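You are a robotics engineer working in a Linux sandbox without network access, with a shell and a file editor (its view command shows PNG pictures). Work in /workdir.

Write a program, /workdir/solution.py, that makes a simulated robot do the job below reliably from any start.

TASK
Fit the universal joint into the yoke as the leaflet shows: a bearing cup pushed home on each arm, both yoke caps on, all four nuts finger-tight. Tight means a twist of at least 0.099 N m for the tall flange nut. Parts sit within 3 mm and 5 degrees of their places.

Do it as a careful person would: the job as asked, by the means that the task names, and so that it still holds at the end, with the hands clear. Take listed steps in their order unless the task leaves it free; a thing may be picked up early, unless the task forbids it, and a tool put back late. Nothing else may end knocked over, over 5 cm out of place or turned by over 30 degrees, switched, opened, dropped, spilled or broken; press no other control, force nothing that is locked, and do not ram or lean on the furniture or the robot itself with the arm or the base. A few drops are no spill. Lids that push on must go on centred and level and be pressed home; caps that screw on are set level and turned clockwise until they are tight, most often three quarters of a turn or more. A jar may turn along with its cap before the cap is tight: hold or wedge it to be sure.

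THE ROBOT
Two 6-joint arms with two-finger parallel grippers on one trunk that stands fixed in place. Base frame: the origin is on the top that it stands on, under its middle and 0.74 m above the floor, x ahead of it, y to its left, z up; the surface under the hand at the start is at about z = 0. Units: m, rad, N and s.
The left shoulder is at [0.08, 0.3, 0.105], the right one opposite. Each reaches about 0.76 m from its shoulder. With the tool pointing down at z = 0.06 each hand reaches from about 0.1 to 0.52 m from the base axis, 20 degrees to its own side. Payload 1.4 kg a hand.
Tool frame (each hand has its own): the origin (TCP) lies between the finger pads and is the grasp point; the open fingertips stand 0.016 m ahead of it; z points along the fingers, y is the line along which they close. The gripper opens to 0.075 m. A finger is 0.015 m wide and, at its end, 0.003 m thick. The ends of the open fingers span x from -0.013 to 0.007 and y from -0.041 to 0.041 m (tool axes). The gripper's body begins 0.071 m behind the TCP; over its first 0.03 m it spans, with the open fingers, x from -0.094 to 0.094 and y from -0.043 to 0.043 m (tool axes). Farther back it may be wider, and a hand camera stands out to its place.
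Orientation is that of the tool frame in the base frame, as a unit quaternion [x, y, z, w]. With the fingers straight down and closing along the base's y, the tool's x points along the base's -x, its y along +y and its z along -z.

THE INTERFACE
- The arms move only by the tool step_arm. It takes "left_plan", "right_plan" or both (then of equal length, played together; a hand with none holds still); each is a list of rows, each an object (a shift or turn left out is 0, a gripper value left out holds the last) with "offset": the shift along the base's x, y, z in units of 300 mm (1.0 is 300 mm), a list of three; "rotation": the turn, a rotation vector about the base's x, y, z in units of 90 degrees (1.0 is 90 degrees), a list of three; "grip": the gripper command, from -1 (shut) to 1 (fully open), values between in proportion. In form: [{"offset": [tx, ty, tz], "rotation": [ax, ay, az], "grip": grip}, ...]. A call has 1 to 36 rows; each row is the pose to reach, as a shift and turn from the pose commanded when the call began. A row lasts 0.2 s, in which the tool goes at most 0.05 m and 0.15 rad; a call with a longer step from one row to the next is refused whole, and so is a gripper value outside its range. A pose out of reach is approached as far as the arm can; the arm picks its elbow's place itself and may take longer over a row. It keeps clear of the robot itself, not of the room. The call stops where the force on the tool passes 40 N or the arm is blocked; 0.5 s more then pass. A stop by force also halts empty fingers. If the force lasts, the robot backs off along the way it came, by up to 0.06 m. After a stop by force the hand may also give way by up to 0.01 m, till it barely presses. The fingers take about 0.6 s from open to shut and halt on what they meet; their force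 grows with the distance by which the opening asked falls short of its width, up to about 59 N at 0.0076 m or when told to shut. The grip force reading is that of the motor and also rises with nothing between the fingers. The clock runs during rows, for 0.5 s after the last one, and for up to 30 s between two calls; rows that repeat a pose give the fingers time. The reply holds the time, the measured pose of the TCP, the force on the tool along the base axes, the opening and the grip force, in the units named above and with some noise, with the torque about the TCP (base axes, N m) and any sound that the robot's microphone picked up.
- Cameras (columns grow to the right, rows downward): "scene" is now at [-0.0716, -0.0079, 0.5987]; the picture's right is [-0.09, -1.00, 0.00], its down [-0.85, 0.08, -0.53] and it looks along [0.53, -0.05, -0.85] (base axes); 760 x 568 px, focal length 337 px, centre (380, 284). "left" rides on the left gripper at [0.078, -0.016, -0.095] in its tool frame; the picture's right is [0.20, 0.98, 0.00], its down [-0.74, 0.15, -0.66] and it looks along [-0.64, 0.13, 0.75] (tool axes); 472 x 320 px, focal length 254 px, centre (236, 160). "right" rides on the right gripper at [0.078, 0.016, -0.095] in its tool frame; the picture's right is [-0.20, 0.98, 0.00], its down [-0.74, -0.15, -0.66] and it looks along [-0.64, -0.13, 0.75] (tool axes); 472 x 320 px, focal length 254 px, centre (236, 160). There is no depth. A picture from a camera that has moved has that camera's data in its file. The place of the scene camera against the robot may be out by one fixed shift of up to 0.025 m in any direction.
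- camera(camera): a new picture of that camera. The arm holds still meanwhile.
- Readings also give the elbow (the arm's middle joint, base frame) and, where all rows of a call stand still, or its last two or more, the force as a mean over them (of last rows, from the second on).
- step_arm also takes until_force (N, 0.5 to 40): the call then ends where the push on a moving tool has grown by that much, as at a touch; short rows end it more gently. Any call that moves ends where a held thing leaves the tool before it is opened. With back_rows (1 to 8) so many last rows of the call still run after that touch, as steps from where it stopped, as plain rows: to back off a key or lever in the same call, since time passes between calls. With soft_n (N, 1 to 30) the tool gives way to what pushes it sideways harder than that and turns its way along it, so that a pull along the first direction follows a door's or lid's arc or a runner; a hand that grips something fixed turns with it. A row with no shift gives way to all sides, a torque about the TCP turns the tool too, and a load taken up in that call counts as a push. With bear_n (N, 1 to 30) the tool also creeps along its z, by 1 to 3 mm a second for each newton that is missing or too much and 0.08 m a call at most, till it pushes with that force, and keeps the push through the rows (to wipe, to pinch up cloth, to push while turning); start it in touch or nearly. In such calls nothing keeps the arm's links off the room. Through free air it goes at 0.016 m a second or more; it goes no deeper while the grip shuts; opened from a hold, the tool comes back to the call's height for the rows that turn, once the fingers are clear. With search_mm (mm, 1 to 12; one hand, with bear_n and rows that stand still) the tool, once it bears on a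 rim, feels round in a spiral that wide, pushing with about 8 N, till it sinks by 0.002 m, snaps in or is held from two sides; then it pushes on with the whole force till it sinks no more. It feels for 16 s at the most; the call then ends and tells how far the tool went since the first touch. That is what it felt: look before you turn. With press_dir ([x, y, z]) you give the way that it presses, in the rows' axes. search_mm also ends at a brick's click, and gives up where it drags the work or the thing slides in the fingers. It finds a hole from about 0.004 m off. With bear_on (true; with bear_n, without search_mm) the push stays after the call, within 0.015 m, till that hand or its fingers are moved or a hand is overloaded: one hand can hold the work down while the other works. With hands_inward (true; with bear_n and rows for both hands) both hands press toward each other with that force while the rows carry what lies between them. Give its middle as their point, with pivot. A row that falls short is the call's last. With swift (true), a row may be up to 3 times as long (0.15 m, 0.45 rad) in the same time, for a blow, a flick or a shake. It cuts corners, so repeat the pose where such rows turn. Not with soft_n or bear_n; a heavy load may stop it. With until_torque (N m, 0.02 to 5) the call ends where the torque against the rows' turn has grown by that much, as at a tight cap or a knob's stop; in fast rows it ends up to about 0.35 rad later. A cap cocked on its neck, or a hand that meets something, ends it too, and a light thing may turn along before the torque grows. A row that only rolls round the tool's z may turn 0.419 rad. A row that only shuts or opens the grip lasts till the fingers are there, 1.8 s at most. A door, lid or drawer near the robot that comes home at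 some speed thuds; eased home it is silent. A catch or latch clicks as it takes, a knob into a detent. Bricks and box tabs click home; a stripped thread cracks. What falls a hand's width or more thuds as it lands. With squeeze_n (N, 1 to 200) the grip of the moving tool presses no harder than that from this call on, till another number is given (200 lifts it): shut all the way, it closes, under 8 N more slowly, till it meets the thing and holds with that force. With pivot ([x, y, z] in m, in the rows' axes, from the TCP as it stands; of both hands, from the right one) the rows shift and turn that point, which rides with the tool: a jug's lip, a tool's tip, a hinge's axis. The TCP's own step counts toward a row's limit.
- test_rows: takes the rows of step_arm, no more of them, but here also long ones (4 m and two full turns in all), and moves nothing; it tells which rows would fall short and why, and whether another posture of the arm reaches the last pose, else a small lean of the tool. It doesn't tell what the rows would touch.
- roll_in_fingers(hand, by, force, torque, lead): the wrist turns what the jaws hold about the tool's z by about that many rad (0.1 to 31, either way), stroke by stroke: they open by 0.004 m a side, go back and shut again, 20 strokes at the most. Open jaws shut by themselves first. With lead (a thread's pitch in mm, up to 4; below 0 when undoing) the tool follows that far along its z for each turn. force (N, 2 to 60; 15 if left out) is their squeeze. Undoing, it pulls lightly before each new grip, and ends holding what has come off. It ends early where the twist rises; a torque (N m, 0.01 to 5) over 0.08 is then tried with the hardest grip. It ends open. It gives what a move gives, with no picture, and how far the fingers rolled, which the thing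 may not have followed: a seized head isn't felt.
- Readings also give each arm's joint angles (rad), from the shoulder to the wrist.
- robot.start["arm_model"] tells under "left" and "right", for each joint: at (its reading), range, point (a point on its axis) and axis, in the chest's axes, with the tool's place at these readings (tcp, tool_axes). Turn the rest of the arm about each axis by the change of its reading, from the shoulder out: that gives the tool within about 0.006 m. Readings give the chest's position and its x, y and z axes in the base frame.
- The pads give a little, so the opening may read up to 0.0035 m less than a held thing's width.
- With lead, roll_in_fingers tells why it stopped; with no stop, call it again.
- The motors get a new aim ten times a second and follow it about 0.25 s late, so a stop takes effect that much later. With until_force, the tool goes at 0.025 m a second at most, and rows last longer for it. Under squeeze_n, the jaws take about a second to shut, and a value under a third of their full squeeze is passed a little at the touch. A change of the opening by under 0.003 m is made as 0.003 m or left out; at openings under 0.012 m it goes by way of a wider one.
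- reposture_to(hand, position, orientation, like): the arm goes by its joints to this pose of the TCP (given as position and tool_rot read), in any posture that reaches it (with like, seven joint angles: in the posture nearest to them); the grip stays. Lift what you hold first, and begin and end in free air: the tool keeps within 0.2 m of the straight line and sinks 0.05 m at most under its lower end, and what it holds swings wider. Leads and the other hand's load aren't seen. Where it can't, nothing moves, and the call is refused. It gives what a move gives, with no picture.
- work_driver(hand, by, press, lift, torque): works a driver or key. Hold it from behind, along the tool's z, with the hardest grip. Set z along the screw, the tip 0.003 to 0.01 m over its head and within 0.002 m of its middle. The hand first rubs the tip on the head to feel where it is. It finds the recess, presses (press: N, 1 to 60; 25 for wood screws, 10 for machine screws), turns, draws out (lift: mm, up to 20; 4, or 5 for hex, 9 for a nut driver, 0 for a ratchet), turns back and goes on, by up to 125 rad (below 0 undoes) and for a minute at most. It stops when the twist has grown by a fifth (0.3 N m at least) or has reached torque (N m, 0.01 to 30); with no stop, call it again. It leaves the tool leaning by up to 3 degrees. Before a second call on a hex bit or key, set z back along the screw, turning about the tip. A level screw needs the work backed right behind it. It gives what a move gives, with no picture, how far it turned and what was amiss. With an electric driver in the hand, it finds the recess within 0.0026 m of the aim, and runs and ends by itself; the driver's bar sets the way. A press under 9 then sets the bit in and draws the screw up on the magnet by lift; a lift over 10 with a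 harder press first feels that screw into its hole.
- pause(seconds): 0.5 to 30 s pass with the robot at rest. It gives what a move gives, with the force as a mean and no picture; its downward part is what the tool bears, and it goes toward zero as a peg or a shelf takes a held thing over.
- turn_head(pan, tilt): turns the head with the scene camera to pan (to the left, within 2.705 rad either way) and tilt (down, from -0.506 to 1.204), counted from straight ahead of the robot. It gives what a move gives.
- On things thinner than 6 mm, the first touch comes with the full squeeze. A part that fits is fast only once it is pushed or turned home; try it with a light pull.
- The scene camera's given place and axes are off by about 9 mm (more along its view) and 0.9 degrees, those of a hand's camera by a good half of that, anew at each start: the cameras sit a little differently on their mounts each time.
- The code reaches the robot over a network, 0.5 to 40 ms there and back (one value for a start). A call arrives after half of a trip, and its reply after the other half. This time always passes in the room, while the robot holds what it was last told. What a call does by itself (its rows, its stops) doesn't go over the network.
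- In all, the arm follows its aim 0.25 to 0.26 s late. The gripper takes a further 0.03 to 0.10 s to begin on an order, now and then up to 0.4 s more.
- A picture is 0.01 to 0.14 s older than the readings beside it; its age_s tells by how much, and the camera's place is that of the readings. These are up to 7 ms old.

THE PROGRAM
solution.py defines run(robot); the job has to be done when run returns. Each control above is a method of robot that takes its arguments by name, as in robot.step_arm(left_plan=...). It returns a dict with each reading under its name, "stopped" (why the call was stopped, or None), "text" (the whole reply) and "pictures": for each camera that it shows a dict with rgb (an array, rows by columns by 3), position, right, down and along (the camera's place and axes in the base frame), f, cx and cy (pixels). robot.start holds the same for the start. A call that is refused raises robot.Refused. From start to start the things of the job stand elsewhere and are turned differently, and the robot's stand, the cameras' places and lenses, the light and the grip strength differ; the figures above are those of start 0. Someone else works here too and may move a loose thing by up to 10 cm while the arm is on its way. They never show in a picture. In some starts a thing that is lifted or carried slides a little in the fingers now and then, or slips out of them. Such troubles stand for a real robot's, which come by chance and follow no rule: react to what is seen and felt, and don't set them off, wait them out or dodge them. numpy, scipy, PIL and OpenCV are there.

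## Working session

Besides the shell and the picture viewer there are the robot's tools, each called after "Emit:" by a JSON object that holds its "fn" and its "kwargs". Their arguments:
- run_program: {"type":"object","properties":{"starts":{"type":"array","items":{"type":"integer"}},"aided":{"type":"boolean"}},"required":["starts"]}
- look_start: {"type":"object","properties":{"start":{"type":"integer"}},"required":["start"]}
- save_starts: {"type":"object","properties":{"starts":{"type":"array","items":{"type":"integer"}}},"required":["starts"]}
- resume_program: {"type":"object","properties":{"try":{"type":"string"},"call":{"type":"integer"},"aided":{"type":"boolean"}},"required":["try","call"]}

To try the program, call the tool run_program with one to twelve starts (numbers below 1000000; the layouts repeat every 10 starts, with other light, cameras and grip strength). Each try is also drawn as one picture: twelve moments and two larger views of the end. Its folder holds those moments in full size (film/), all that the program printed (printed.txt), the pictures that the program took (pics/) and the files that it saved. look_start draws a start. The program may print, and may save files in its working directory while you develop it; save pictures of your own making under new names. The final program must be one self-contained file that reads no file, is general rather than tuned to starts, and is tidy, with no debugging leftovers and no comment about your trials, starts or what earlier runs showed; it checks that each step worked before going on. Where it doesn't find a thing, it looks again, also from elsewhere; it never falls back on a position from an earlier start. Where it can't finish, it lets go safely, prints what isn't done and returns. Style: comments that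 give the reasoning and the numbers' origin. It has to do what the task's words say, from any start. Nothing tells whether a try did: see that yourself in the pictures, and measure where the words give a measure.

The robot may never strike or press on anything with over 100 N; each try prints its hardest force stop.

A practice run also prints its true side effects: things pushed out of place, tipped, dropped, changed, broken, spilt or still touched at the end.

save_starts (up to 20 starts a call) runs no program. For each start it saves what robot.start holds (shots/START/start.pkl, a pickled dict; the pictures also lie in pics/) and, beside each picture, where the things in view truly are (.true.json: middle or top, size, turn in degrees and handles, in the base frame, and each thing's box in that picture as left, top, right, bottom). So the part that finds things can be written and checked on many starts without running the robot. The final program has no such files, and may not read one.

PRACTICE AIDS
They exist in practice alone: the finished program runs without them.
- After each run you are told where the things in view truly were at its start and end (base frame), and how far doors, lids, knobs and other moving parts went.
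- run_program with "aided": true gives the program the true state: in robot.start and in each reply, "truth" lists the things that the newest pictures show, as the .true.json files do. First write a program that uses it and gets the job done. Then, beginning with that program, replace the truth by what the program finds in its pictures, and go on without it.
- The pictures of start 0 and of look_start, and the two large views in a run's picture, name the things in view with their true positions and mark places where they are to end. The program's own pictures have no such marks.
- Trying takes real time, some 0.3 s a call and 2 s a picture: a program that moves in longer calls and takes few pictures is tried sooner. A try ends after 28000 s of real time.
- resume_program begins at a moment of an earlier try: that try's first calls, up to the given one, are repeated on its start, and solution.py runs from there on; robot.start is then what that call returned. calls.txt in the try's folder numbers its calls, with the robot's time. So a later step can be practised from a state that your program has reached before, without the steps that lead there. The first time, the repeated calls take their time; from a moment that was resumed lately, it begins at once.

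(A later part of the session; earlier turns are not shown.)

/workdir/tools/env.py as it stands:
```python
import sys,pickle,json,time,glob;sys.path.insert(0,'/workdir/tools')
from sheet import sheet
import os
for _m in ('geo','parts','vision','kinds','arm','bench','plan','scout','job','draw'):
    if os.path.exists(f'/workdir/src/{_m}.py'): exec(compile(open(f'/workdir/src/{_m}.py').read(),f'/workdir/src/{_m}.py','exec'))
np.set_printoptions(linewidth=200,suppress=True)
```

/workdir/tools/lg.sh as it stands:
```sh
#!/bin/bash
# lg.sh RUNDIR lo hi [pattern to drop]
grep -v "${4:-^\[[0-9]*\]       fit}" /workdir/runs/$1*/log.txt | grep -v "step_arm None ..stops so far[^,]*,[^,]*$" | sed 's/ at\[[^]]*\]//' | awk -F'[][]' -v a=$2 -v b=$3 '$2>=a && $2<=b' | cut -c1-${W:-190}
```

```bash
cd /workdir && cat src/arm.py; cat src/dbg.py
```

```text
# ---------------------------------------------------------------- arms

MOVING = [0, 1, 3, 4, 5, 6]     # the third of the seven joints listed is a dummy
UPRIGHT = np.array([0, 0, 0, 0, math.pi / 2, 0])    # the joints' readings with the arm straight up
LIMIT_BERTH = 0.05              # rad kept from a joint's end: the arm's aim lies about that far off
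SPRINGS = np.array([350, 350, 350, 11, 13, 8.0])    # N m a joint gives per rad that it lags
OPENING = 0.075


class Trouble(Exception):
    """A step did not go as planned."""


class DeadEnd(Exception):
    """Trying again would not help."""


def chained(points, axes, angles):
    """How each link of a chain moves when its joints turn by these angles."""
    cross, angles = np.cross(np.eye(3), axes[:, None]), np.asarray(angles)[..., None, None]
    turns = np.eye(3) + np.sin(angles) * cross + (1 - np.cos(angles)) * (cross @ cross)
    moves = np.zeros(turns.shape[:-2] + (4, 4))
    moves[..., :3, :3], moves[..., 3, 3] = turns, 1
    moves[..., :3, 3] = points - (turns @ points[..., None])[..., 0]
    for k in range(1, len(axes)):
        moves[..., k, :, :] = moves[..., k - 1, :, :] @ moves[..., k, :, :]
    return moves


class Chain:
    """An arm's geometry, from the robot's own description. All methods take many postures at once.

    Angles count from the upright arm. That lies in one plane, and its last two axes meet in the wrist.
    """

    AXES = np.array([EZ, EY, EY, EY, EX, EZ])

    def __init__(self, model, chest):
        points, axes = np.array(model["point"])[MOVING] + chest, unit(np.array(model["axis"])[MOVING])
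        moves = chained(points, axes, UPRIGHT - np.array(model["at"])[MOVING])
        self.signs = np.sign(((moves[:, :3, :3] @ axes[..., None])[..., 0] * self.AXES).sum(1))
        self.limits = np.sort(self.angles(np.array(model["range"]).T), axis=0)
        self.limits[0, 2] = 0.35        # at 0.24 rad the arm is straight, and small moves take the elbow far
        self.base = points[0] * [1, 1, 0]
        self.points = (np.array([carry(*pair) for pair in zip(moves, points)]) - self.base) * [1, 0, 1]
        self.points[4:] = self.points[5, 0], 0, self.points[4, 2]
        self.tip = pose((carry(moves[5], np.add(model["tcp"], chest)) - self.base) * [1, 0, 1])

    def angles(self, readings):
        return (np.asarray(readings)[..., MOVING] - UPRIGHT) * self.signs

    def hinges(self, joints):
        """A point of each joint's axis, the axes, and the tool's pose."""
        moves = chained(self.points, self.AXES, joints)
        moves[..., :3, 3] += self.base
        turns = moves[..., :3, :3]
        return ((turns @ self.points[..., None])[..., 0] + moves[..., :3, 3], (turns @ self.AXES[..., None])[..., 0],
                moves[..., 5, :, :] @ self.tip)

    def tool(self, joints):
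        return self.hinges(joints)[2]

    def planar(self):
        """Shoulder, upper arm, forearm and wrist link as complex numbers z + ix: a pitch multiplies them."""
        flat = self.points[1:5, 2] + 1j * self.points[1:5, 0]
        return flat[0], np.diff(flat)

    def levers(self, joints):
        """The moment of a unit weight at the wrist about each joint."""
        outward = (self.planar()[1] * np.exp(1j * np.cumsum(joints[..., 1:4], axis=-1))).imag
        levers = np.zeros(joints.shape)
        levers[..., 1:4] = np.cumsum(outward[..., ::-1], axis=-1)[..., ::-1]
        return levers

    def solve(self, places):
        """Joints for these tool poses, with the elbow up; NaN where the arm is too short."""
        places = np.asarray(places)
        axes = places[..., :3, :3]
        wrist = places[..., :3, 3] + axes @ (self.points[5] - self.tip[:3, 3]) - self.base
        bearing = np.arctan2(wrist[..., 1], wrist[..., 0])
        cos, sin = np.cos(bearing), np.sin(bearing)
        normal = cos[..., None] * axes[..., 1, :] - sin[..., None] * axes[..., 0, :]    # the plane's, in tool axes
        pitch = np.arctan2(cos * axes[..., 0, 2] + sin * axes[..., 1, 2], axes[..., 2, 2])
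        root, (upper, fore, last) = self.planar()
        span = wrist[..., 2] + 1j * np.hypot(wrist[..., 0], wrist[..., 1]) - root - last * np.exp(1j * pitch)
        with np.errstate(invalid="ignore"):
            elbow = np.arccos((abs(span) ** 2 - abs(upper) ** 2 - abs(fore) ** 2) / (2 * abs(upper * fore)))
            elbow -= np.angle(fore / upper)
            shoulder = np.angle(span / (upper + fore * np.exp(1j * elbow)))
            return np.stack([bearing, shoulder, elbow, wrap(pitch - shoulder - elbow),
                             -np.arcsin(normal[..., 2]), np.arctan2(normal[..., 0], normal[..., 1])], -1)


class Link:
    """The robot, and its newest readings."""

    def __init__(self, robot):
        self.robot, self.now = robot, dict(robot.start)

    def do(self, control, **arguments):
        try:
            reply = getattr(self.robot, control)(**arguments)
        except self.robot.Refused as refusal:
            raise Trouble(f"{control} was refused: {refusal}") from None
        self.now.update(reply)
        return reply


class Hand:
    """One arm with its gripper and camera. Poses in and out are true ones, not the motors' readings."""

    def __init__(self, link, side):
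        self.link, self.side = link, side
        self.chain = Chain(link.now["arm_model"][side], np.array(link.now["chest position"]))
        self.told_base = self.chain.base
        self.errors = np.zeros(12)      # each joint's offset, and its sag for each metre of lever
        self.play = np.zeros(6)         # what the last sighting showed beyond that, in the joints
        self.calibrated = False
        self.bench_tint = None
        self.grip, self.aim = 1.0, self.motors
        self.home = self.motors         # where it waits; at the start it stands clear of everything
        picture = Picture(link.now["pictures"][side])
        self.told_mount = inverse(self.read) @ picture.told
        self.mount, self.mount_share = self.told_mount, 0.6
        self.find_fingers(picture)

    def reading(self, name):
        return self.link.now[f"{self.side}_{name}"]

    @property
    def width(self):
        return self.reading("grip_width")

    @property
    def read(self):
        return pose(self.reading("position") + self.chain.base - self.told_base,
                    Rotation.from_quat(self.reading("tool_rot")).as_matrix())

    @property
    def motors(self):
        """The tool's pose is read more finely than the joints, so the joints are reckoned from it."""
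        rough, fine = self.chain.angles(self.reading("joint angles")), self.chain.solve(self.read)
        return fine if np.abs(fine - rough).max() < 0.05 else rough

    def bend(self, joints, errors=None):
        errors = self.errors if errors is None else errors
        return errors[:6] + errors[6:12] * self.chain.levers(joints)

    def from_motors(self, motors):
        return motors + self.bend(motors) + self.play

    def to_motors(self, joints):
        return joints - self.play - self.bend(joints - self.errors[:6])

    @property
    def joints(self):
        return self.from_motors(self.motors)

    @property
    def place(self):
        return self.chain.tool(self.joints)

    def margin(self, joints):
        """How far the motors stay from their limits; far below 0 where there is no posture."""
        with np.errstate(invalid="ignore"):
            motors = self.to_motors(joints)
        room = np.minimum(motors - self.chain.limits[0], self.chain.limits[1] - motors).min(-1)
        return np.nan_to_num(room, nan=-9.0)

    # ---- seeing

    def fingers(self):
        return [(FINGERS[side], pose(side * self.width / 2 * EY)) for side in (1, -1)]

    def find_fingers(self, picture):
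        """The fingers are in every picture: where they show tells how the camera truly sits."""
        picture = picture.seen_from(self.told_mount)
        starts = [pose(self.told_mount[:3, 2] * depth * MM) for depth in range(-12, 13, 4)]
        for _, start in picture.search(self.fingers(), starts, 26, level=False)[:4]:
            match = picture.fit(self.fingers(), start, np.eye(4), belief(4, 0.3), reaches=(6, 4, 3, 2, 2))
            if match.share > self.mount_share:
                self.mount, self.mount_share = inverse(match.place) @ self.told_mount, match.share

    def look(self, mend_mount=False):
        picture = Picture(self.link.do("camera", camera=self.side)["pictures"][self.side], self.bench_tint)
        if mend_mount:
            self.find_fingers(picture)
        self.bench_tint = picture.bench_tint
        picture.motors, picture.tool = self.motors, self.place
        picture.camera = picture.tool @ self.mount
        picture.in_front = [(shape, inverse(self.mount) @ T) for shape, T in self.fingers()]
        return picture

    def calibrate(self, target, sightings, known=None):
        """Fit the joints' errors and the base's place to sightings of a known pose.

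        Each sighting is (motors, that pose in the camera's frame). Gives how far each is then off.
        A hand that is known already tells where the trunk stands.
        """
        motors, seen = (np.array(column) for column in zip(*sightings))
        self.chain.base = self.told_base + (known.chain.base - known.told_base if known else 0)
        # Offsets of a few degrees, sag of about one, a camera known to a millimetre, and the
        # scene camera's error, which all places on the bench have in common.
        spreads = np.r_[np.full(12, 3 * DEG), np.full(3, 0.7 * MM), np.full(3, 0.3 * DEG), np.full(2, 0.003 if known else 0.015)]

        def misses(scaled):
            x = scaled * spreads
            places = self.chain.tool(motors + self.bend(motors, x)) @ nudged(self.mount, x[12:18]) @ seen
            shifts = places[:, :3, 3] + np.r_[x[18:], 0] - target[:3, 3]
            turns = turn_vector(places[:, :3, :3] @ target[:3, :3].T)
            return np.r_[shifts.ravel() / (0.6 * MM), turns.ravel() / (0.3 * DEG), scaled]

        fitted = least_squares(misses, np.zeros(20), loss="soft_l1", f_scale=2)
        x = fitted.x * spreads
        self.errors, self.play, self.chain.base = x[:12], np.zeros(6), self.chain.base + np.r_[x[18:], 0]
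        return np.linalg.norm(fitted.fun[:3 * len(motors)].reshape(-1, 3), axis=1) * 0.6 * MM

    def correct(self, picture, true, seen):
        """A fixed thing at its true pose showed as if at another: the hand is off by the difference."""
        shift = true @ inverse(seen)
        picture.tool, picture.camera = shift @ picture.tool, shift @ picture.camera
        joints = self.chain.solve(picture.tool)
        if np.isfinite(joints).all():
            self.play = joints - picture.motors - self.bend(picture.motors)

    # ---- its own room

    def body(self, width):
        """The gripper, the wrist and the camera as balls in the tool's frame: x, y, z, radius."""
        camera, stalk = self.mount[:3, 3] - 0.009 * self.mount[:3, 2], np.array([-0.014, 0, -0.125])
        groups = [(grid((-82, -44, -4), (-31, 0, 31), [-70]) * MM, 14),
                  (grid([-90], (-38, 0, 38), [-59]) * MM, 6.5),
                  (grid((-62, -30, -2), np.array([-1, 1]) * (width / 2 / MM + 14), [-60]) * MM, 13),
                  (grid([-44], [0], (-100, -135, -170, -205)) * MM, 36),
                  (np.linspace(stalk, camera, 4)[1:3], 11), ([camera], 20)]
        return np.vstack([np.c_[points, np.full(len(points), radius * MM)] for points, radius in groups])

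    def balls(self, joints, width=OPENING):
        """For each posture the centres of the hand's balls, then 7 of the forearm, then 4 of the upper arm; and radii.

        The forearm runs 60 mm beside the elbow, and the housing of the wrist's motor stands out by 110 mm.
        """
        points, axes, tools = self.chain.hinges(np.reshape(joints, (-1, 6)))
        body, (_, shoulder, elbow, end, wrist, _) = self.body(width), points.swapaxes(0, 1)
        corner = elbow + 0.17 * (end - elbow) - 0.2 * np.cross(axes[:, 2], end - elbow)
        links = [*(wrist - out * axes[:, 4] for out in (0.04, 0.083)), *np.linspace(corner, end, 5), *np.linspace(shoulder, elbow, 6)[2:]]
        return (np.concatenate([carry_each(tools, body[:, :3]), np.stack(links, 1)], 1),
                np.r_[body[:, 3], 0.032, 0.032, np.full(9, 0.043)])

    # ---- moving

    def aimed(self, pressing=True):
        return self.from_motors(self.aim) if pressing else self.joints

    def run(self, path, width=None, pressing=False, **options):
        """Send rows through these postures; gives why the move ended early, or None.

        Rows count from the arm's own aim, which lies a little off where it stands. In free air that
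        lag is kept, so each move takes out the miss of the one before. While pressing it must not
        add up, so then the rows count from the posture that was last aimed at.
        """
        if width is not None:
            self.grip = float(np.clip(2 * width / OPENING - 1, -1, 1))
        stations = [self.aim if pressing else self.motors]
        for motors in self.to_motors(np.array(path)):       # a row may go 0.05 m and 0.15 rad at most
            step = gap(*self.chain.tool([stations[-1], motors]))
            turning = max(size(step[3:]), np.abs(motors - stations[-1])[[0, 5]].sum())
            count = 1 + int(max(size(step[:3]) / 0.044, turning / (0.4 if options.get("swift") else 0.14)))
            stations += list(np.linspace(stations[-1], motors, count + 1)[1:])
        for first in range(0, len(stations) - 1, 36):
            here, *places = self.chain.tool(stations[first:first + 37])
            rows = [{"offset": (step[:3] / 0.3).tolist(), "rotation": (step[3:] / (math.pi / 2)).tolist(),
                     "grip": self.grip} for step in (gap(here, there).round(7) for there in places)]
            reply = self.link.do("step_arm", **{self.side + "_plan": rows}, **options)
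            ending = reply["stopped"] or ("out of reach" if "out of reach" in reply["text"] else None)
            if ending:
                self.aim = self.motors
                return ending
        self.aim = stations[-1]
        return None

    def glide(self, *places, pace=0.012, rest=2, pressing=False, **options):
        """Go on straight lines through the poses, so far in a row, and rest for some rows."""
        poses, last = [], self.chain.tool(self.aimed(pressing))
        for place in places:
            step = gap(last, place)
            count = max(1, math.ceil(size(step[:3]) / pace), math.ceil(size(step[3:]) / 0.135))
            poses += [nudged(last, step * (k + 1) / count) for k in range(count)]
            last = place
        path = self.chain.solve(poses)
        if self.margin(path).min() < -0.02:
            raise Trouble("a straight move is out of reach")
        return self.run(list(path) + [path[-1]] * rest, pressing=pressing, **options)

    def roll(self, place):
        """Roll to a pose near by, the way round that the last joint allows, with the TCP on a straight line."""
        ends = np.array([self.joints, self.chain.solve(place)])
        tools = self.chain.tool(np.linspace(*ends, 2 + int(np.abs(ends[1] - ends[0])[[0, 5]].sum() / 0.33)))
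        tools[:, :3, 3] = np.linspace(*tools[[0, -1], :3, 3], len(tools))
        return self.run([*self.chain.solve(tools[1:]), ends[1], ends[1]], swift=True)

    def open_to(self, width, **options):
        return self.run([self.aimed()], width, pressing=True, **options)

    def press(self, place, force, sway=np.zeros((2, 3)), pressing=True):
        """Go to a pose and press with the fingertips: aim beyond it by what each joint's spring needs for its share.

        On the way the hand goes round an ellipse with the two half-axes of sway, which swells and dies away.
        """
        joints = self.chain.solve(place)
        if self.margin(joints) < -0.02:
            return "out of reach"
        points, axes, _ = self.chain.hinges(joints)
        aim = joints + np.cross(axes, carry(place, FINGER_SKIN[0] * EZ) - points) @ force / SPRINGS
        shares = np.linspace(0, 1, 21 if sway.any() else 6)[1:, None]
        offsets = np.c_[np.sin(5 * math.pi * shares), np.cos(5 * math.pi * shares)] @ sway * np.clip(5 * (1 - shares), 0, 1)
        swaying = np.nan_to_num(self.chain.solve([pose(offset) @ place for offset in offsets]) - joints)
        start = self.aimed(pressing)
        return self.run(list(start + np.minimum(1.3 * shares, 1) * (aim - start) + swaying) + [aim], pressing=pressing)


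# ---- development only: logs, overlays, checkpoints
import time as _time, traceback as _tb, builtins as _bi
class _P(_pk.Pickler):
    def persistent_id(s,o):
        if o is s.robot: return ('robot',)
        if isinstance(o,type) and globals().get(o.__name__) is o and o.__module__==__name__: return ('g',o.__name__)
        if isinstance(o,(Shape,Kind)):
            for k in ('YOKE','SPIDER','CUP','CAP','NUT','CRADLE','LEAFLET','SPIDERS','CUPS','CAPS','NUTS'):
                if globals()[k] is o: return ('g',k)
            for k,v in FINGERS.items():
                if v is o: return ('f',k)
class _U(_pk.Unpickler):
    def persistent_load(s,i): return s.robot if i[0]=='robot' else globals()[i[1]] if i[0]=='g' else FINGERS[i[1]]
CALLS=[0];_F=[None];_T0=_time.time();_cur=[None]
_out=open('log.txt','w')
def log(*a): _bi.print(f'[{CALLS[0]}]',*a,file=_out,flush=True)
def print(*a): log('PRINT',*a); _bi.print(*a)
def keep(f):
    import gzip
    f.link.rgb=f.link.shot=None; pl,f.planner=f.planner,None; pics=f.link.now.pop('pictures',None); cells=f.bench.cells; f.bench.cells=None; lay=f.bench.layers; f.bench.layers=None
    with gzip.open(f'ck_{CALLS[0]:04d}.pkl','wb') as o:
        p=_P(o);p.robot=f.link.robot;p.dump((CALLS[0],f))
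    f.planner=pl; f.bench.cells=cells; f.bench.layers=lay
    if pics: f.link.now['pictures']=pics
def restore(path,robot):
    import gzip
    with gzip.open(path,'rb') as o:
        u=_U(o);u.robot=robot;CALLS[0],f=u.load()
    f.bench.cells=Bench(f.bench.yoke).cells; f.bench.refresh(); _F[0]=f
    f.__dict__.setdefault('searched',[]); f.room.__dict__.setdefault('stoppages',[]); f.room.__dict__.setdefault('chance',np.random.default_rng(0))
    if not hasattr(f.bench,'firm'):
        f.bench.firm=[g.thing for g in f.goals if g.done and g.kind in (CAPS,NUTS)]
        for g in f.goals:
            if g.done and g.kind is CAPS: g.thing.place=g.seat
    return f
def _name(sh): return next((k for k in ('YOKE','SPIDER','CUP','CAP','NUT') if globals()[k] is sh),'fingers')
def _flush():
    c=_cur[0]
    if c is None: return
    n,pic,rgb,fits,tag=c; _cur[0]=None
    items=[(sh,pic.camera@T) for sh,(T,m) in fits.items()]
    im=draw(pic,items,2,rgb=rgb); cv2.putText(im,f'{n} {tag} '+' '.join(f'{_name(sh)[:3]}{m.share:.2f}' for sh,(T,m) in fits.items()),(3,20),0,0.8,(255,255,0),2)
    cv2.imwrite(f'd{n:04d}.jpg',im[:,:,::-1],[1,88])
_do=Link.do;_tag=['']
def _logged(self,control,**k):
    r=_do(self,control,**k);CALLS[0]+=1
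    if control=='camera': self.shot=dict(r['pictures'][k['camera']]); self.rgb=self.shot['rgb']
    else:
        extra=[l for l in r['text'].split('\n') if l and not l.startswith(('left_','right_','chest','head','t:','left joints allow','right joints allow','stops so far'))]
        if extra or r['stopped']: log('   ',control,r['stopped'],extra)
    return r
Link.do=_logged
_look=Hand.look
def _look2(self,*a,**k):
    _flush(); pic=_look(self,*a,**k); _cur[0]=(CALLS[0],pic,self.link.rgb,{},self.side[0]+' '+_tag[0])
    with open(f'p{CALLS[0]:04d}.pkl','wb') as o: _pk.dump(dict(side=self.side,camera=pic.camera,tool=pic.tool,mount=self.mount,width=self.width,tint=pic.bench_tint,truth=self.link.now.get('truth'),motors=pic.motors,shot={**self.link.shot,'rgb':cv2.imencode('.png',self.link.rgb)[1]}),o)
    return pic
Hand.look=_look2
_fit=Picture.fit
def _fit2(self,pieces,start,expected,*a,**k):
    m=_fit(self,pieces,start,expected,*a,**k); c=_cur[0]
    if c and c[1] is self and pieces[0][0] not in FINGERS.values():
        sh=pieces[0][0]
        if sh not in c[3] or m.share>c[3][sh][1].share: c[3][sh]=(inverse(self.camera)@m.place,m)
        if _tag[0] not in ('inspect','confirm') or sh is YOKE:
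            e=AXIS if sh is YOKE else np.eye(4)
            if not(sh is YOKE and _tag[0]=='calibrate'): log(f'      fit {_name(sh)} {m.share:.2f} n{m.count}',g6(expected@e,m.place@e))
    return m
Picture.fit=_fit2
_LAY={0:(0.225,-0.12),1:(0.225,-0.12),2:(0.274,-0.095),3:(0.227,-0.193),4:(0.275,-0.045),5:(0.275,-0.045),7:(0.275,-0.045),8:(0.275,-0.045),6:(0.225,-0.195),9:(0.275,-0.145)}
def _shift(f):
    y=f.bench.yoke[:2,3]; return np.r_[y-min(map(np.array,_LAY.values()),key=lambda p:size(p-y)),0]
def true_near(f,name,p):
    ts=[t for t in f.link.now.get('truth') or [] if t['name'].endswith(name)]
    if not ts: return ''
    t=min(ts,key=lambda t:size(t['centre']+_shift(f)-p))
    return f"truth {fmt((t['centre']+_shift(f)-p)*1e3,0)} y{t['yaw']} t{t['tilt']}"
def yo(T): return p6(inverse(_F[0].bench.yoke)@T)
def _d(x):
    if isinstance(x,Hand): return x.side
    if isinstance(x,Goal): return x.name
    if isinstance(x,Kind): return x.name
    if isinstance(x,Thing): return f'{x.kind.name}{p6(x.place)} '+true_near(_F[0],x.kind.name,x.place[:3,3])
    if isinstance(x,Choice): return f'Choice({x.cost:.1f} {x.hand and x.hand.side} w={x.width} short={x.short} '+(f'grasp{p6(x.grasp)}' if x.grasp is not None else '')+(f' place{p6(x.place)}' if x.place is not None else '')+')'
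    if isinstance(x,np.ndarray): return p6(x) if x.shape==(4,4) else fmt(x*1e3) if x.size<=12 else 'array'
    if isinstance(x,float): return f'{x:.4f}'
    return '' if isinstance(x,(Picture,list)) or x is None else str(x)
def trace(cls,name,tag=False,after=None,before=None,args=True):
    old=getattr(cls,name)
    def new(self,*a,**k):
        t=_time.process_time(); was=_tag[0]
        if before: before(self,*a)
        if tag: _tag[0]=name; log(f'> {name}',*map(_d,a),f't={_F[0].link.now["t"]} real={_time.time()-_T0:.0f}')
        try: r=old(self,*a,**k)
        finally: _tag[0]=was
        if not tag: log(f'   {name}',*(map(_d,a) if args else ()),'->',_d(r),f'({_time.process_time()-t:.1f}s)',after(self,r,*a) if after else '')
        elif after: log(f'< {name}',after(self,r,*a))
        return r
    setattr(cls,name,new)
def _state(h,*a): return f'at{p6(h.place)} w={h.width*1e3:.1f} g={h.reading("gripper_force")} F={h.reading("ft_force")} M={h.reading("torque")}'
def _map(f,*a): cv2.imwrite(f'm{CALLS[0]:04d}.png',mapimg(f.bench)[0:660,50:950,::-1]); return ''
for _n in ('pick','put','finish'): trace(Fitter,_n,True,before=lambda f,*a:keep(f))
for _n in ('shove','insert','put_down','push','screw','check','visit','rescan','park','achieve','line_up'): trace(Fitter,_n,True)
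trace(Fitter,'work_in',True,after=lambda f,r,*a:_d(r))
trace(Fitter,'survey',True,after=lambda f,r:_map(f)+p6(f.bench.yoke)+' leaflet '+' '.join(p6(T) for _,T in f.bench.leaflet))
trace(Fitter,'inspect',True,after=_map);trace(Fitter,'confirm',True)
trace(Fitter,'calibrate',True,after=lambda f,r,h:_map(f)+f'errors {fmt(h.errors/DEG)} base {fmt((h.chain.base-h.told_base)*1e3)} true {fmt(_shift(f)*1e3)} mount {g6(h.told_mount,h.mount)} {h.mount_share:.2f}')
trace(Bench,'identify');trace(Planner,'shove');trace(Planner,'put',args=False);trace(Fitter,'find')
_pp=Planner.pick
def _pp2(s,t,place=None):
    r=_pp(s,t,place)
    if place is None and t in s.room.bench.loose: log('   pick',_d(t),'->',_d(r))
    return r
Planner.pick=_pp2
def _merit(cls,name,fn):
    old=getattr(cls,name)
    def new(*a,**k):
        r=old(*a,**k); fn(r,*a); return r
    setattr(cls,name,new)
_merit(Bench,'locate',lambda r,*a:_tag[0]=='pick' and log(f'      locate merit {r[0]:.2f}'))
_merit(Picture,'shows_through',lambda r,pic,sh,T,others:log(f'      through {r:.2f} score {pic.slide(pic.template(single(sh),T,others),0)[0]:.2f} along {abs(unit((T-pic.camera)[:3,3])@_F[0].way_out):.2f}'))
trace(Fitter,'relocate',args=False,after=lambda f,r,pic,t,*a:true_near(f,t.kind.name,r[:3,3]))
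def _rel(f,T): return fmt(((T-f.seat)[:3,3]@f.seat[:3,:3])*1e3)
trace(Fitter,'watch',args=False,after=lambda f,r:f'{"" if r.tied else "UNTIED "}held{g6(f.taken,f.held.place)} off seat{_rel(f,r.tool@f.held.place)} '+true_near(f,f.held.kind.name,(r.tool@f.held.place)[:3,3]))
trace(Fitter,'measure',args=False,after=lambda f,r,*a:('' if r is None else f'off seat{_rel(f,r)} ')+true_near(f,f.goal.kind.name,(f.seat if r is None else r)[:3,3]))
trace(Hand,'glide',args=False,after=lambda h,r,*a:f'miss{g6(a[-1],h.place)} '+_state(h))
trace(Hand,'open_to',after=_state);trace(Hand,'press',args=False,after=lambda h,r,*a:f'{size(a[1]):.1f}N miss{g6(a[0],h.place)} '+_state(h))
trace(Room,'travel',args=False,after=lambda s,r,h,q,*a:f'{h.side} miss{g6(h.chain.tool(q),h.place)} q={fmt(h.joints/DEG,0)} '+_state(h))
_run0=Hand.run
def _run2(h,*a,**k):
    q=h.joints; r=_run0(h,*a,**k)
    if 'until_torque' in k: log(f'   turn {r} by {(h.joints[5]-q[5])/DEG:.0f}',_state(h))
    return r
Hand.run=_run2
_init=Fitter.__init__
def _init2(f,robot):
    if RESUME: f.__dict__.update(restore(RESUME,robot).__dict__); f.link.now.update(robot.start)
    else: _init(f,robot)
    _F[0]=f
Fitter.__init__=_init2
_achieve=Fitter.achieve
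def _achieve2(f,g):
    if f.goals.index(g)>=UNTIL: raise Trouble('enough')
    _achieve(f,g)
Fitter.achieve=_achieve2
_run=run
def run(robot):
    try: _run(robot)
    except Exception: print(_tb.format_exc())
    _flush(); log('end t',_F[0].link.now['t'],f'real {_time.time()-_T0:.0f} cpu {_time.process_time():.0f}')
```

```bash
cd /workdir && ls runs | tail -8; ls runs/040_start20 | grep -v "^[dpm][0-9]" | head -50; W=220 tools/lg.sh 040_start20 156 200 | head -80; cat tools/lib.py
```

```text
036_start4
037_start13
038_start13
039_start20
039_start21
039_start23
039_start25
040_start20
calls.txt
ck_0156.pkl
ck_0158.pkl
ck_0166.pkl
ck_0169.pkl
ck_0172.pkl
ck_0174.pkl
ck_0189.pkl
ck_0191.pkl
film
film.png
log.txt
pics
printed.txt
solution.py
[156] > achieve the cup of the first saddle t=295.4 real=287
[156] > put t=295.4 real=288
[157]    watch ->  (0.3s) held[0.9 -0.0 -0.8 0.1 -0.8 -0.1] off seat[-24.3 -2.6 -1.9] truth [1 -1 4] y45.0 t91
[157]    put -> Choice(6.5 right w=None short=0.009000000000000001  place[0.0 0.0 0.0 0.0 0.0 0.0]) (2.5s) 
[157] > insert Choice(6.5 right w=None short=0.009000000000000001  place[0.0 0.0 0.0 0.0 0.0 0.0]) t=295.4 real=294
[158]    travel ->  (0.1s) right miss[-0.2 -0.3 0.6 0.1 0.0 -0.1] q=[4 24 104 82 -31 40] w=25.7 g=46.1 F=[-4.2, -0.2, -0.1] M=[0.05, -0.05, -0.04]
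[158] PRINT Working on the cup of the first saddle: the spider has turned aside.
[158] > put t=301.1 real=300
[159]    watch ->  (0.3s) held[0.9 -0.0 -0.5 0.1 -0.4 -0.2] off seat[-29.0 -3.1 -2.0] truth [1 -1 4] y46.0 t91
[159]    put -> Choice(6.1 right w=None short=None  place[316.0 -40.0 13.5 0.0 0.0 120.0]) (2.9s) 
[159] > put_down Choice(6.1 right w=None short=None  place[316.0 -40.0 13.5 0.0 0.0 120.0]) t=301.1 real=305
[160]    travel ->  (0.2s) right miss[-1.6 -1.1 -0.7 -0.6 0.0 0.7] q=[22 26 104 59 -41 78] w=25.7 g=46.3 F=[-2.2, -0.7, -1.1] M=[-0.07, -0.04, -0.01]
[161]    watch ->  (0.6s) held[0.6 -0.0 -0.2 0.0 -0.2 -0.0] off seat[35.2 -121.1 -21.0] truth [2 -2 3] y31.0 t89
[162]     step_arm stopped in row 5 (right hand): the held thing left the tool; the commanded pose is now the measured one ['stopped in row 5 (right hand): the held thing left the tool; the commanded pose is now the meas
[162]    glide -> stopped in row 5 (right hand): the held thing left the tool; the commanded pose is now the measured one (0.0s) miss[-0.1 2.1 0.8 0.4 0.3 0.1] w=0.0 g=45.4 F=[-0.8, -1.1, -1.4] M=[0.03, 0.03, 0.0]
[163]    glide ->  (0.0s) miss[-0.7 1.0 1.3 0.3 0.1 -0.0] w=0.0 g=45.4 F=[-0.6, -0.6, 1.7] M=[0.0, 0.02, 0.0]
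[164]    press ->  (0.0s) 0.5N miss[0.0 0.0 0.0 0.0 0.0 0.0] w=0.0 g=44.9 F=[-0.3, -0.1, 0.4] M=[0.0, 0.0, -0.03]
[165]    open_to 0.0150 ->  (0.0s) w=14.9 g=0.0 F=[0.0, 1.3, 0.5] M=[0.04, 0.05, -0.01]
[166]    glide ->  (0.0s) miss[-0.1 0.8 -0.7 0.3 0.4 -0.1] w=14.9 g=0.1 F=[1.1, -0.4, -2.5] M=[0.03, 0.02, -0.01]
[166] > achieve the spider t=317.9 real=319
[166] > pick t=317.9 real=319
[166]    find spider [233.3 -125.9 -0.0] -> spider[232.6 -124.5 66.0 0.5 -0.4 -51.9] truth [1 -0 -0] y-143.0 t0 (0.0s) 
[166]    pick spider[232.6 -124.5 66.0 0.5 -0.4 -51.9] truth [1 -0 -0] y-143.0 t0 -> Choice(inf right w=0.016 short=None grasp[30.0 0.0 11.0 0.0 180.0 0.0])
[166]    shove spider[232.6 -124.5 66.0 0.5 -0.4 -51.9] truth [1 -0 -0] y-143.0 t0 Choice(inf right w=0.016 short=None grasp[30.0 0.0 11.0 0.0 180.0 0.0]) -> Choice(inf right w=0.016 short=None grasp[30.0 0.0 11.0 0.0 18
[166] > inspect [232.6 -124.5 66.0] spider t=317.9 real=319
[166] > visit [232.6 -124.5 66.0] t=317.9 real=319
[167]    open_to 0.0750 ->  (0.0s) w=74.9 g=0.1 F=[1.6, 1.0, -0.5] M=[-0.02, -0.05, 0.01]
[168]    travel ->  (0.2s) right miss[0.3 -0.2 -0.2 -0.1 0.1 -0.1] q=[28 -26 128 60 -7 70] w=74.9 g=0.1 F=[2.2, -0.3, 2.1] M=[0.03, 0.02, -0.02]
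[169]    identify  [232.6 -124.5 66.0] 1.0000 -> spider[261.4 -119.1 29.7 -20.7 1.0 31.6] truth [-28 -6 36] y-143.0 t0 (1.0s) 
[169] < inspect 
[169] PRINT Working on the spider: there is no way to take the spider.
[169] > pick t=323.6 real=325
[169]    find spider [233.3 -125.9 -0.0] -> spider[261.4 -119.1 29.7 -20.7 1.0 31.6] truth [-28 -6 36] y-143.0 t0 (0.0s) 
[169]    pick spider[261.4 -119.1 29.7 -20.7 1.0 31.6] truth [-28 -6 36] y-143.0 t0 -> Choice(6.5 right w=0.016 short=None grasp[28.1 0.0 10.8 0.0 170.0 0.0])
[170]    open_to 0.0300 ->  (0.0s) w=30.4 g=0.0 F=[1.8, 0.6, 0.4] M=[-0.03, -0.02, -0.01]
[171]    travel ->  (0.3s) right miss[1.3 0.2 0.9 0.3 -0.5 -0.5] q=[51 18 97 67 19 18] w=30.4 g=0.0 F=[1.6, 0.3, 1.2] M=[0.03, -0.01, -0.03]
[172] > confirm  spider[261.4 -119.1 29.7 -20.7 1.0 31.6] truth [-28 -6 36] y-143.0 t0 t=331.9 real=330
[172]    identify  [261.4 -119.1 29.7] ->  (0.8s) 
[172]       locate merit 0.92
[172]    relocate -> [271.5 -124.0 30.4 -20.6 1.4 28.6] (0.1s) truth [-38 -1 36] y-143.0 t0
[172] > pick t=331.9 real=331
[172]    find spider [233.3 -125.9 -0.0] -> spider[271.5 -124.0 29.7 -20.6 1.6 28.6] truth [-38 -1 36] y-143.0 t0 (0.0s) 
[172]    pick spider[271.5 -124.0 29.7 -20.6 1.6 28.6] truth [-38 -1 36] y-143.0 t0 -> Choice(6.6 right w=0.016 short=None grasp[30.0 0.0 11.0 0.0 180.0 0.0])
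[173]    travel ->  (0.1s) right miss[-0.2 -0.4 -0.0 0.2 0.4 0.8] q=[47 28 85 79 16 19] w=30.4 g=0.1 F=[-2.5, -3.2, -1.3] M=[-0.01, -0.03, 0.04]
[174] > confirm  spider[271.5 -124.0 29.7 -20.6 1.6 28.6] truth [-38 -1 36] y-143.0 t0 t=334.5 real=334
[174]    identify  [271.5 -124.0 29.7] ->  (1.1s) 
[174]       locate merit 0.72
[174]    relocate -> [257.9 -132.7 29.5 -20.7 0.9 32.4] (0.1s) truth [-25 8 37] y-143.0 t0
[174] > pick t=334.5 real=335
[174]    find spider [233.3 -125.9 -0.0] -> spider[257.9 -132.7 29.7 -20.7 0.9 32.4] truth [-25 8 36] y-143.0 t0 (0.0s) 
[174]    pick spider[257.9 -132.7 29.7 -20.7 0.9 32.4] truth [-25 8 36] y-143.0 t0 -> Choice(8.3 left w=0.016 short=None grasp[31.9 0.0 10.8 -0.0 -170.0 -0.0])
[174]    shove spider[257.9 -132.7 29.7 -20.7 0.9 32.4] truth [-25 8 36] y-143.0 t0 Choice(8.3 left w=0.016 short=None grasp[31.9 0.0 10.8 -0.0 -170.0 -0.0]) -> Choice(8.3 left w=0.016 short=None grasp[31.9 0.0 10.8 -0.0
[174] > calibrate left t=334.5 real=335
[174] > park t=334.5 real=335
[175]    open_to 0.0750 ->  (0.0s) w=74.9 g=0.2 F=[-0.6, -0.5, -0.9] M=[0.0, 0.01, -0.02]
[176]    travel ->  (0.1s) right miss[-1.5 -0.3 -0.8 0.0 0.7 -0.5] q=[-31 24 74 82 -1 -3] w=74.9 g=0.0 F=[-0.9, 0.8, -2.1] M=[-0.07, 0.02, -0.05]
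[177]    travel ->  (0.2s) left miss[1.0 1.2 -1.4 0.2 -0.4 -0.2] q=[-42 29 75 71 42 -28] w=74.9 g=0.0 F=[-5.8, 3.4, -1.8] M=[0.02, -0.03, 0.0]
[180]    travel ->  (0.2s) left miss[-0.9 -0.6 0.0 0.5 0.7 0.4] q=[-83 -10 125 27 -20 88] w=74.9 g=0.1 F=[1.2, -0.3, -0.2] M=[0.02, 0.04, -0.02]
[182]    travel ->  (0.1s) left miss[-0.7 -0.2 0.9 -0.0 -0.4 -0.7] q=[-85 26 70 75 -24 60] w=74.9 g=0.1 F=[0.6, 5.3, -2.9] M=[0.0, 0.05, -0.02]
[184]    travel ->  (0.1s) left miss[1.5 -0.1 -1.5 0.2 0.3 -0.1] q=[-50 -6 121 29 24 -83] w=74.9 g=0.0 F=[2.3, -3.8, 1.5] M=[0.07, -0.05, 0.0]
[186]    travel ->  (0.1s) left miss[-1.3 -0.4 2.6 -0.7 0.4 -0.2] q=[-64 14 83 63 3 -84] w=74.9 g=0.0 F=[-2.1, 5.2, -2.9] M=[-0.08, -0.02, -0.03]
[188]    travel ->  (0.1s) left miss[-0.2 0.4 -2.0 0.7 0.1 0.2] q=[-76 -9 121 32 -16 -111] w=74.9 g=0.1 F=[1.6, -3.3, 0.9] M=[0.06, 0.04, -0.08]
[189] < calibrate errors [1.3 1.1 -0.1 -0.6 0.3 0.9 0.0 -1.3 1.0 1.0 -0.0 -0.0] base [-2.3 -6.4 0.0] true [8.3 -5.9 0.0] mount [1.9 -2.5 -8.3 0.0 0.2 -0.2] 0.94
[189] > pick t=374.2 real=369
[189]    find spider [233.3 -125.9 -0.0] -> spider[257.9 -132.7 29.7 -20.7 0.9 32.4] truth [-25 8 36] y-143.0 t0 (0.0s) 
[189]    pick spider[257.9 -132.7 29.7 -20.7 0.9 32.4] truth [-25 8 36] y-143.0 t0 -> Choice(inf right w=0.016 short=None grasp[30.0 0.0 11.0 0.0 180.0 0.0])
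[189]    shove spider[257.9 -132.7 29.7 -20.7 0.9 32.4] truth [-25 8 36] y-143.0 t0 Choice(inf right w=0.016 short=None grasp[30.0 0.0 11.0 0.0 180.0 0.0]) -> Choice(inf right w=0.016 short=None grasp[30.0 0.0 11.0 0.0 1
[189] > inspect [257.9 -132.7 29.7] spider t=374.2 real=370
[189] > visit [257.9 -132.7 29.7] t=374.2 real=370
[190]    travel ->  (0.1s) left miss[1.1 0.7 0.6 -0.3 0.1 0.8] q=[-47 -1 119 27 26 -81] w=74.9 g=0.1 F=[-0.2, -0.5, 0.2] M=[0.08, 0.03, 0.01]
[191]    identify  [293.1 -122.7 8.0] 1.0000 ->  (2.2s) 
[191] < inspect 
[191] PRINT Working on the spider: there is no way to take the spider.
[191] > pick t=378.5 real=376
[191] > inspect [387.3 -296.5 8.0] spider 1.0000 t=378.5 real=376
[191] > visit [387.3 -296.5 8.0] t=378.5 real=376
[191] > park t=378.5 real=376
[192]    travel ->  (0.2s) left miss[-0.1 -0.7 1.1 -0.1 -0.3 -0.1] q=[0 -9 73 87 0 0] w=74.9 g=0.0 F=[-0.3, 0.0, 0.2] M=[-0.01, -0.03, 0.0]
[193]    travel ->  (0.1s) right miss[0.3 1.0 -0.1 0.7 0.1 0.5] q=[1 24 88 68 -1 1] w=74.9 g=0.0 F=[3.4, -0.7, -0.2] M=[0.08, 0.04, 0.03]
[194]    identify  [384.9 -297.9 8.0] 1.0000 -> cup[363.0 -306.4 21.3 0.0 0.0 54.1] truth [4 4 1] y-36.0 t90 (2.8s) 
exec(open('/workdir/tools/env.py').read())
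from PIL import Image
def rundir(n):
    r=str(n).split('_'); return glob.glob(f'/workdir/runs/{int(r[0]):03d}_start'+(r[1] if r[1:] else '*'))[0]
def shot(d,n,side=None):
    f=glob.glob(f'{d}/pics/{n:03d}_{side or "*"}.png')[0]; j=json.load(open(f[:-4]+'.json')); j['rgb']=np.array(Image.open(f).convert('RGB')); return j
def handpic(d,n):
    m=pickle.load(open(f'{d}/p{n:04d}.pkl','rb')); m['shot']['rgb']=cv2.imdecode(m['shot']['rgb'],1); p=Picture(m['shot'],m['tint']); p.rgb=m['shot']['rgb']; p.motors=m['motors']; p.camera=m['camera']; p.tool=m['tool']
    p.in_front=[(FINGERS[s],inverse(m['mount'])@pose(s*m['width']/2*EY)) for s in (1,-1)]; p.meta=m; return p
import gzip
class _R: Refused=KeyError
class _U(pickle.Unpickler):
    def persistent_load(s,i): return _R() if i[0]=='robot' else globals()[i[1]] if i[0]=='g' else FINGERS[i[1]]
def ck(d,n):
    _,f=_U(gzip.open(f'{d}/ck_{n:04d}.pkl')).load(); f.bench.cells=Bench(f.bench.yoke).cells; f.bench.refresh(); f.__dict__.setdefault('searched',[]); f.room.__dict__.setdefault('stoppages',[]); f.room.__dict__.setdefault('chance',np.random.default_rng(0)); return f
def parts(room,hand,joints,width,load=None,without=None):
    self=room
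    hinges, _, tools = hand.chain.hinges(np.reshape(joints, (-1, 6)))
    centres, radii = hand.balls(joints, width); skin = finger_points(width)
    if load: skin = np.vstack([skin, carry(load[1], load[0].corners[::1 + len(load[0].corners) // 60])])
    points = np.concatenate([carry_each(tools, skin), centres], 1); radii = np.r_[np.zeros(len(skin)), radii]
    rm = self.bench.distance(points.reshape(-1, 3), without).reshape(points.shape[:2]) - radii
    some = np.r_[0:len(skin):5, len(skin):len(radii) - 4]
    own = [segment_distance(points[:, some], a, b) - radius - radii[some] for a, b, radius in self.frame(hand)]
    some, shoulder, elbow = some[:-7], hinges[:, 1, None], hinges[:, 2, None]
    own += [segment_distance(points[:, some], shoulder, end) - radius - radii[some] for end, radius in ((shoulder, 0.053), (elbow, 0.038))]
    other = self.hands[hand is self.hands[0]]
    (theirs,), their_radii = other.balls(other.from_motors(other.home))
    other_arm = np.linalg.norm(centres[:, :, None] - theirs, axis=-1) - radii[len(skin):, None] - their_radii
    return np.array([rm[:,:len(skin)].min(1),rm[:,len(skin):].min(1), other_arm.min((1, 2))] + [distance.min(1) for distance in own]).T*1e3
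PARTS='fingers body other foot knuckle mast Rplate Rpost Lplate Lpost shoulder upper'
def why(f,th,spare=SPARE,top=8):
    print(PARTS)
    for h in f.hands:
        G=th.kind.grasps; holds=(th.place@th.kind.symmetries@G.poses[:,None]); W=np.broadcast_to(G.widths[:,None],holds.shape[:2]).ravel(); holds=holds.reshape(-1,4,4)
        q=h.chain.solve(holds); q2=h.chain.solve(HOVER@holds); ok=(np.minimum(h.margin(q),h.margin(q2))>0.05)&(holds[:,2,2]<-0.45)&(abs(holds[:,2,1])<0.55); rows=[]
        for w in np.unique(W):
            s=ok&(W==w)
            if s.any(): rows+=list(zip(np.minimum(parts(f.room,h,q[s],min(w+spare,OPENING),without=th),parts(f.room,h,q2[s],min(w+spare,OPENING),without=th)),q[s],W[s]))
        rows.sort(key=lambda r:-r[0].min()); print(h.side,len(rows))
        for c,qq,w in rows[:top]: print('  ',fmt(c,0),fmt(qq/DEG,0),w)
```

```bash
cd /workdir && cat src/parts.py
```

```text
# The measures below (mm) are those of the kit and of the gripper, taken from close pictures.
# The yoke's frame: origin on the bench under its middle, x from saddle to saddle, z up.
AXIS_HEIGHT = 66        # top of the saddles, and the height of the seated spider's arms
STUD_X, STUD_Y, STUD_TOP = 33, 23, 97
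PLATE_TOP, BOARD_TOP = 10, 8
ARM_END = 38.5          # half the spider's span
CUP_HALF, CUP_RADIUS, CUP_SEAL = 8.5, 13.5, 3.2
CAP_HEIGHT, NUT_HEIGHT = 19, 13


def yoke_shape():
    s, top = Shape(), AXIS_HEIGHT
    s.block((-70, 70), (-52, 52), (0, PLATE_TOP))
    s.rod((0, 0, PLATE_TOP), (0, 0, 32), 24)
    s.block((-40.5, 40.5), (-32.5, 32.5), (32, 42))
    s.rod((0, 0, top - 15.7), (0, 0, top - 12.5), 22.6, sides=24)
    s.ring((0, 0, top - 12.5), EZ, 22.6, 48)
    s.ring((0, 0, top - 15.7), EZ, 22.6, 48)
    s.paint("yellow", np.vstack([circle((0, 0, top - 12.5), EZ, r, 12) for r in (8, 18)]))
    s.paint("blue", np.vstack([grid((-64, -48, 48, 64), (-20, 0, 20), [PLATE_TOP]),
                               grid((-36, -12, 12, 36), (-45, 45), [PLATE_TOP])]))
    for a in (1, -1):
        s.line((-69.7, a * 51.8, 8.6), (69.7, a * 51.8, 8.6), 24)
        s.line((a * 69.7, -51.8, 8.6), (a * 69.7, 51.8, 8.6), 18)
        s.line((-40, a * 32.7, 34), (40, a * 32.7, 34), 14, 0.4)
        s.line((a * 40.7, -32, 34), (a * 40.7, 32, 34), 12, 0.4)
        s.block((a * 25, a * 41), (-32.8, 32.8), (42, top - 14))
        for x in (25, 41):
            s.ring((a * x, 0, top), EX, 14, 14, arc=(10, 170))
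        for b in (1, -1):
            foot, head = (a * STUD_X, b * STUD_Y, top), (a * STUD_X, b * STUD_Y, STUD_TOP - 1)
            s.rod(foot, head, 4)
            s.flanks(foot, head, 4, 10)
            s.ring(foot, EZ, 4, 10)
            s.ring(head + EZ, EZ, 3, 10)
            s.paint("bright", np.linspace(foot, head, 5)[1:])
            pin = np.array([a * 14.55, b * 14.55, top - 12.5])
            s.rod(pin, pin + 9 * EZ, 2.6, sides=8)
            s.flanks(pin, pin + 5 * EZ, 2.6, 2, 0.5)
            s.rod((a * 56, b * 38, PLATE_TOP), (a * 56, b * 38, 15), 7.5, sides=8)
            s.ring((a * 56, b * 38, 11), EZ, 8.3, 14, 0.5)
            s.paint("bright", [(a * 56, b * 38, 15)])
            s.block((a * 25, a * 41), (b * 14, b * 32.8), (42, top))
            s.solid([(a * x, b * y, top - z) for x in (25, 41) for y, z in ((3, 14), (14, 14), (14, 4))])
            s.paint("brown", grid((a * 27, a * 39), (b * 16.5, b * 30), [top]))
            for x in (25, 41):
                s.line((a * x, b * 14, top), (a * x, b * 32.8, top), 6)
                s.line((a * x, b * 32.8, 42), (a * x, b * 32.8, top), 7)
            for y in (14, 32.8):
                s.line((a * 25, b * y, top), (a * 41, b * y, top), 5)
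    return s


def spider_shape():
    s = Shape()
    s.rod(-9.5 * EZ, 9.5 * EZ, 17, sides=16)
    for face in (EZ, -EZ):
        s.rod(9.5 * face, 12 * face, 17, 14.5, sides=16)
        s.ring(12 * face, EZ, 14.5, 28, 0.5)
        s.ring(9.5 * face, EZ, 17, 28)
        s.paint("dull", np.vstack([circle(12 * face, EZ, r, 8) for r in (5, 11)]))
    for arm in (EX, -EX, EY, -EY):
        s.rod(12 * arm, 24 * arm, 10)
        s.rod(24 * arm, (ARM_END - 1.6) * arm, 8)
        s.flanks(16 * arm, 24 * arm, 10, 3)
        s.flanks(24 * arm, (ARM_END - 1.6) * arm, 8, 5)
        s.ring(24 * arm, arm, 10, 16, 0.5)
        s.ring(24 * arm, arm, 8, 16)
        s.ring((ARM_END - 1.6) * arm, arm, 8, 14, 0.5)
        s.ring(ARM_END * arm, arm, 6.6, 14)
        s.paint("dull", circle(21 * arm, arm, 10, 8))
        s.paint("bright", np.vstack([circle(x * arm, arm, 8, 10) for x in (27, 33)]))
    return s


def cup_shape():
    """The mouth, with its black seal and its red inside, faces +x."""
    s, end, chamfer, seal = Shape(), CUP_HALF * EX, (1 - CUP_HALF) * EX, (CUP_HALF - CUP_SEAL) * EX
    s.rod(-end, chamfer, 12.75, CUP_RADIUS, sides=20)
    s.rod(chamfer, seal, CUP_RADIUS, sides=20)
    s.rod(seal, end, 13, sides=20)
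    s.flanks(chamfer, seal, CUP_RADIUS, 7)
    for centre, radius in ((-end, 12.75), (chamfer, CUP_RADIUS), (seal, CUP_RADIUS), (end, 13)):
        s.ring(centre, EX, radius, 36)
    s.paint("dark", np.vstack([circle((seal + end) / 2, EX, 13, 24), circle(end, EX, 11, 12)]))
    s.paint("red", circle(end, EX, 4.5, 10))
    s.paint("bright", np.vstack([circle(x * EX, EX, CUP_RADIUS, 12) for x in (-5, 2)]))
    return s


def cap_shape():
    """The origin lies in the middle of the block; the arch opens to -z."""
    s, h = Shape(), CAP_HEIGHT / 2
    s.block((-33, 33), (-8, 8), (14 - h, h))
    s.paint("dull", np.vstack([grid(np.linspace(-30, 30, 11), (-5, 5), [h]), grid((-29, -18, 18, 29), (-5, 5), [-h]),
                               grid((-29, -18, 18, 29), (-8, 8), (-5, 5))]))
    for a in (1, -1):
        s.block((a * 14, a * 33), (-8, 8), (-h, h))
        s.solid([(a * x, y, z - h) for y in (-8, 8) for x, z in ((3, 14), (14, 14), (14, 4))])
        s.line((-33, a * 7.9, h), (33, a * 7.9, h), 24)
        s.ring((0, a * 7.9, -h), EY, 14, 16, arc=(190, 350))
        for z in (-h, h):
            s.line((a * 33, -8, z), (a * 33, 8, z), 6)
            s.ring((a * STUD_Y, 0, z), EZ, 4.35, 16)
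        for b in (1, -1):
            s.line((a * 33, b * 7.9, -h), (a * 33, b * 7.9, h), 6)
            s.line((a * 14, b * 7.9, -h), (a * 33, b * 7.9, -h), 6)
    return s


def nut_shape():
    """The origin lies at half height; the flange is at -z and two flats face along y."""
    s, h = Shape(), NUT_HEIGHT / 2
    corners = [7.45 * np.array([math.cos(k * 60 * DEG), math.sin(k * 60 * DEG), 0]) for k in range(7)]
    s.rod(-h * EZ, (1 - h) * EZ, 8.2)
    s.solid([corner + z * EZ for corner in corners for z in (1 - h, h)])
    s.ring(h * EZ, EZ, 4, 20)
    s.ring(-h * EZ, EZ, 4, 20)
    s.ring((0.7 - h) * EZ, EZ, 8.2, 28)
    for a, b in zip(corners, corners[1:]):
        s.line(a + h * EZ, b + h * EZ, 4)
        s.line(a + (2.2 - h) * EZ, b + (2.2 - h) * EZ, 4, 0.7)
        s.line(a + (2.2 - h) * EZ, a + h * EZ, 4, 0.8)
        s.paint("grey", [(a + b) / 2 + z * EZ for z in (-1, 3)])
    for z in (-h, h):
        s.paint("grey", circle(z * EZ, EZ, 5.4, 12))
        s.paint("dull", circle(z * EZ, EZ, 1.8, 8))
    return s


# A finger's sections from the tip back: z, front x, back x, inner face's y, outer face's y.
FINGER_SECTIONS = ((14.8, 5.9, -4.8, 0.1, 2.8), (4.8, 6.1, -14.3, 0.1, 4.6), (-5.2, 6, -23, 0.4, 6.3),
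                   (-18.2, 6.5, -34.7, 1.2, 9.4), (-33.2, 6.5, -48.4, 2.2, 16), (-49.2, 6.4, -62.6, 3.1, 22.6))


def finger_shape(side):
    """One finger in the tool's frame, as it stands when the gripper is shut."""
    s = Shape()
    sections = [np.array([(front, side * inner, z), (front, side * outer, z), (back, side * inner, z),
                          (back, side * (0.4 * inner + 0.6 * outer), z)])
                for z, front, back, inner, outer in FINGER_SECTIONS]
    s.line(sections[0][0], sections[0][1], 2, 2)
    s.line(sections[0][0], sections[0][2], 4)
    for a, b in zip(sections, sections[1:]):
        s.solid(np.vstack([a, b]))
        s.line(a[1], b[1], 7)
        s.line(a[2], b[2], 7)
        s.paint("dull", [(a + b).mean(0) / 2 * [0, 1, 1] + 6.6 * EX])
    s.block((-94, 7), (side * 3, side * 25), (-72, -49))
    return s


def finger_skin():
    """Points on the finger at +y, close enough together that no stud fits between them.

    It is taken as a plain wedge, a little fuller than it looks.
    """
    points = []
    for z in (16, 12, 7, 1, -5, -11, -17, -24, -32, -40, -48):
        back, outer = np.interp(z, (-48, 12.5, 16), (-62, -7, -7)), np.interp(z, (-48, 16), (22, 2.6))
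        points += list(np.linspace((7, outer, z), (back, outer, z), 2 + int((7 - back) / 7)))
        points += [(7, 0, z), (back, 0, z)]
    return np.array(points) * MM


def cradle_shape():
    """The rails that a cup lies between on the parts board, in the cup's frame; as wide as the open fingers."""
    s = Shape()
    s.block((-13, 13), (-23, 23), (-22, -6.5))
    return s


def leaflet_shape():
    """The leaflet on its stand, as a wedge. It faces -y; the origin is under its middle."""
    s = Shape()
    s.solid([(x, y, z) for x in (-210, 210) for y, z in ((-96, 0), (40, 265), (60, 265), (96, 0))])
    return s


CRADLE, LEAFLET, FINGER_SKIN = cradle_shape(), leaflet_shape(), finger_skin()
YOKE, SPIDER, CUP, CAP, NUT = yoke_shape(), spider_shape(), cup_shape(), cap_shape(), nut_shape()
FINGERS = {side: finger_shape(side) for side in (1, -1)}
```

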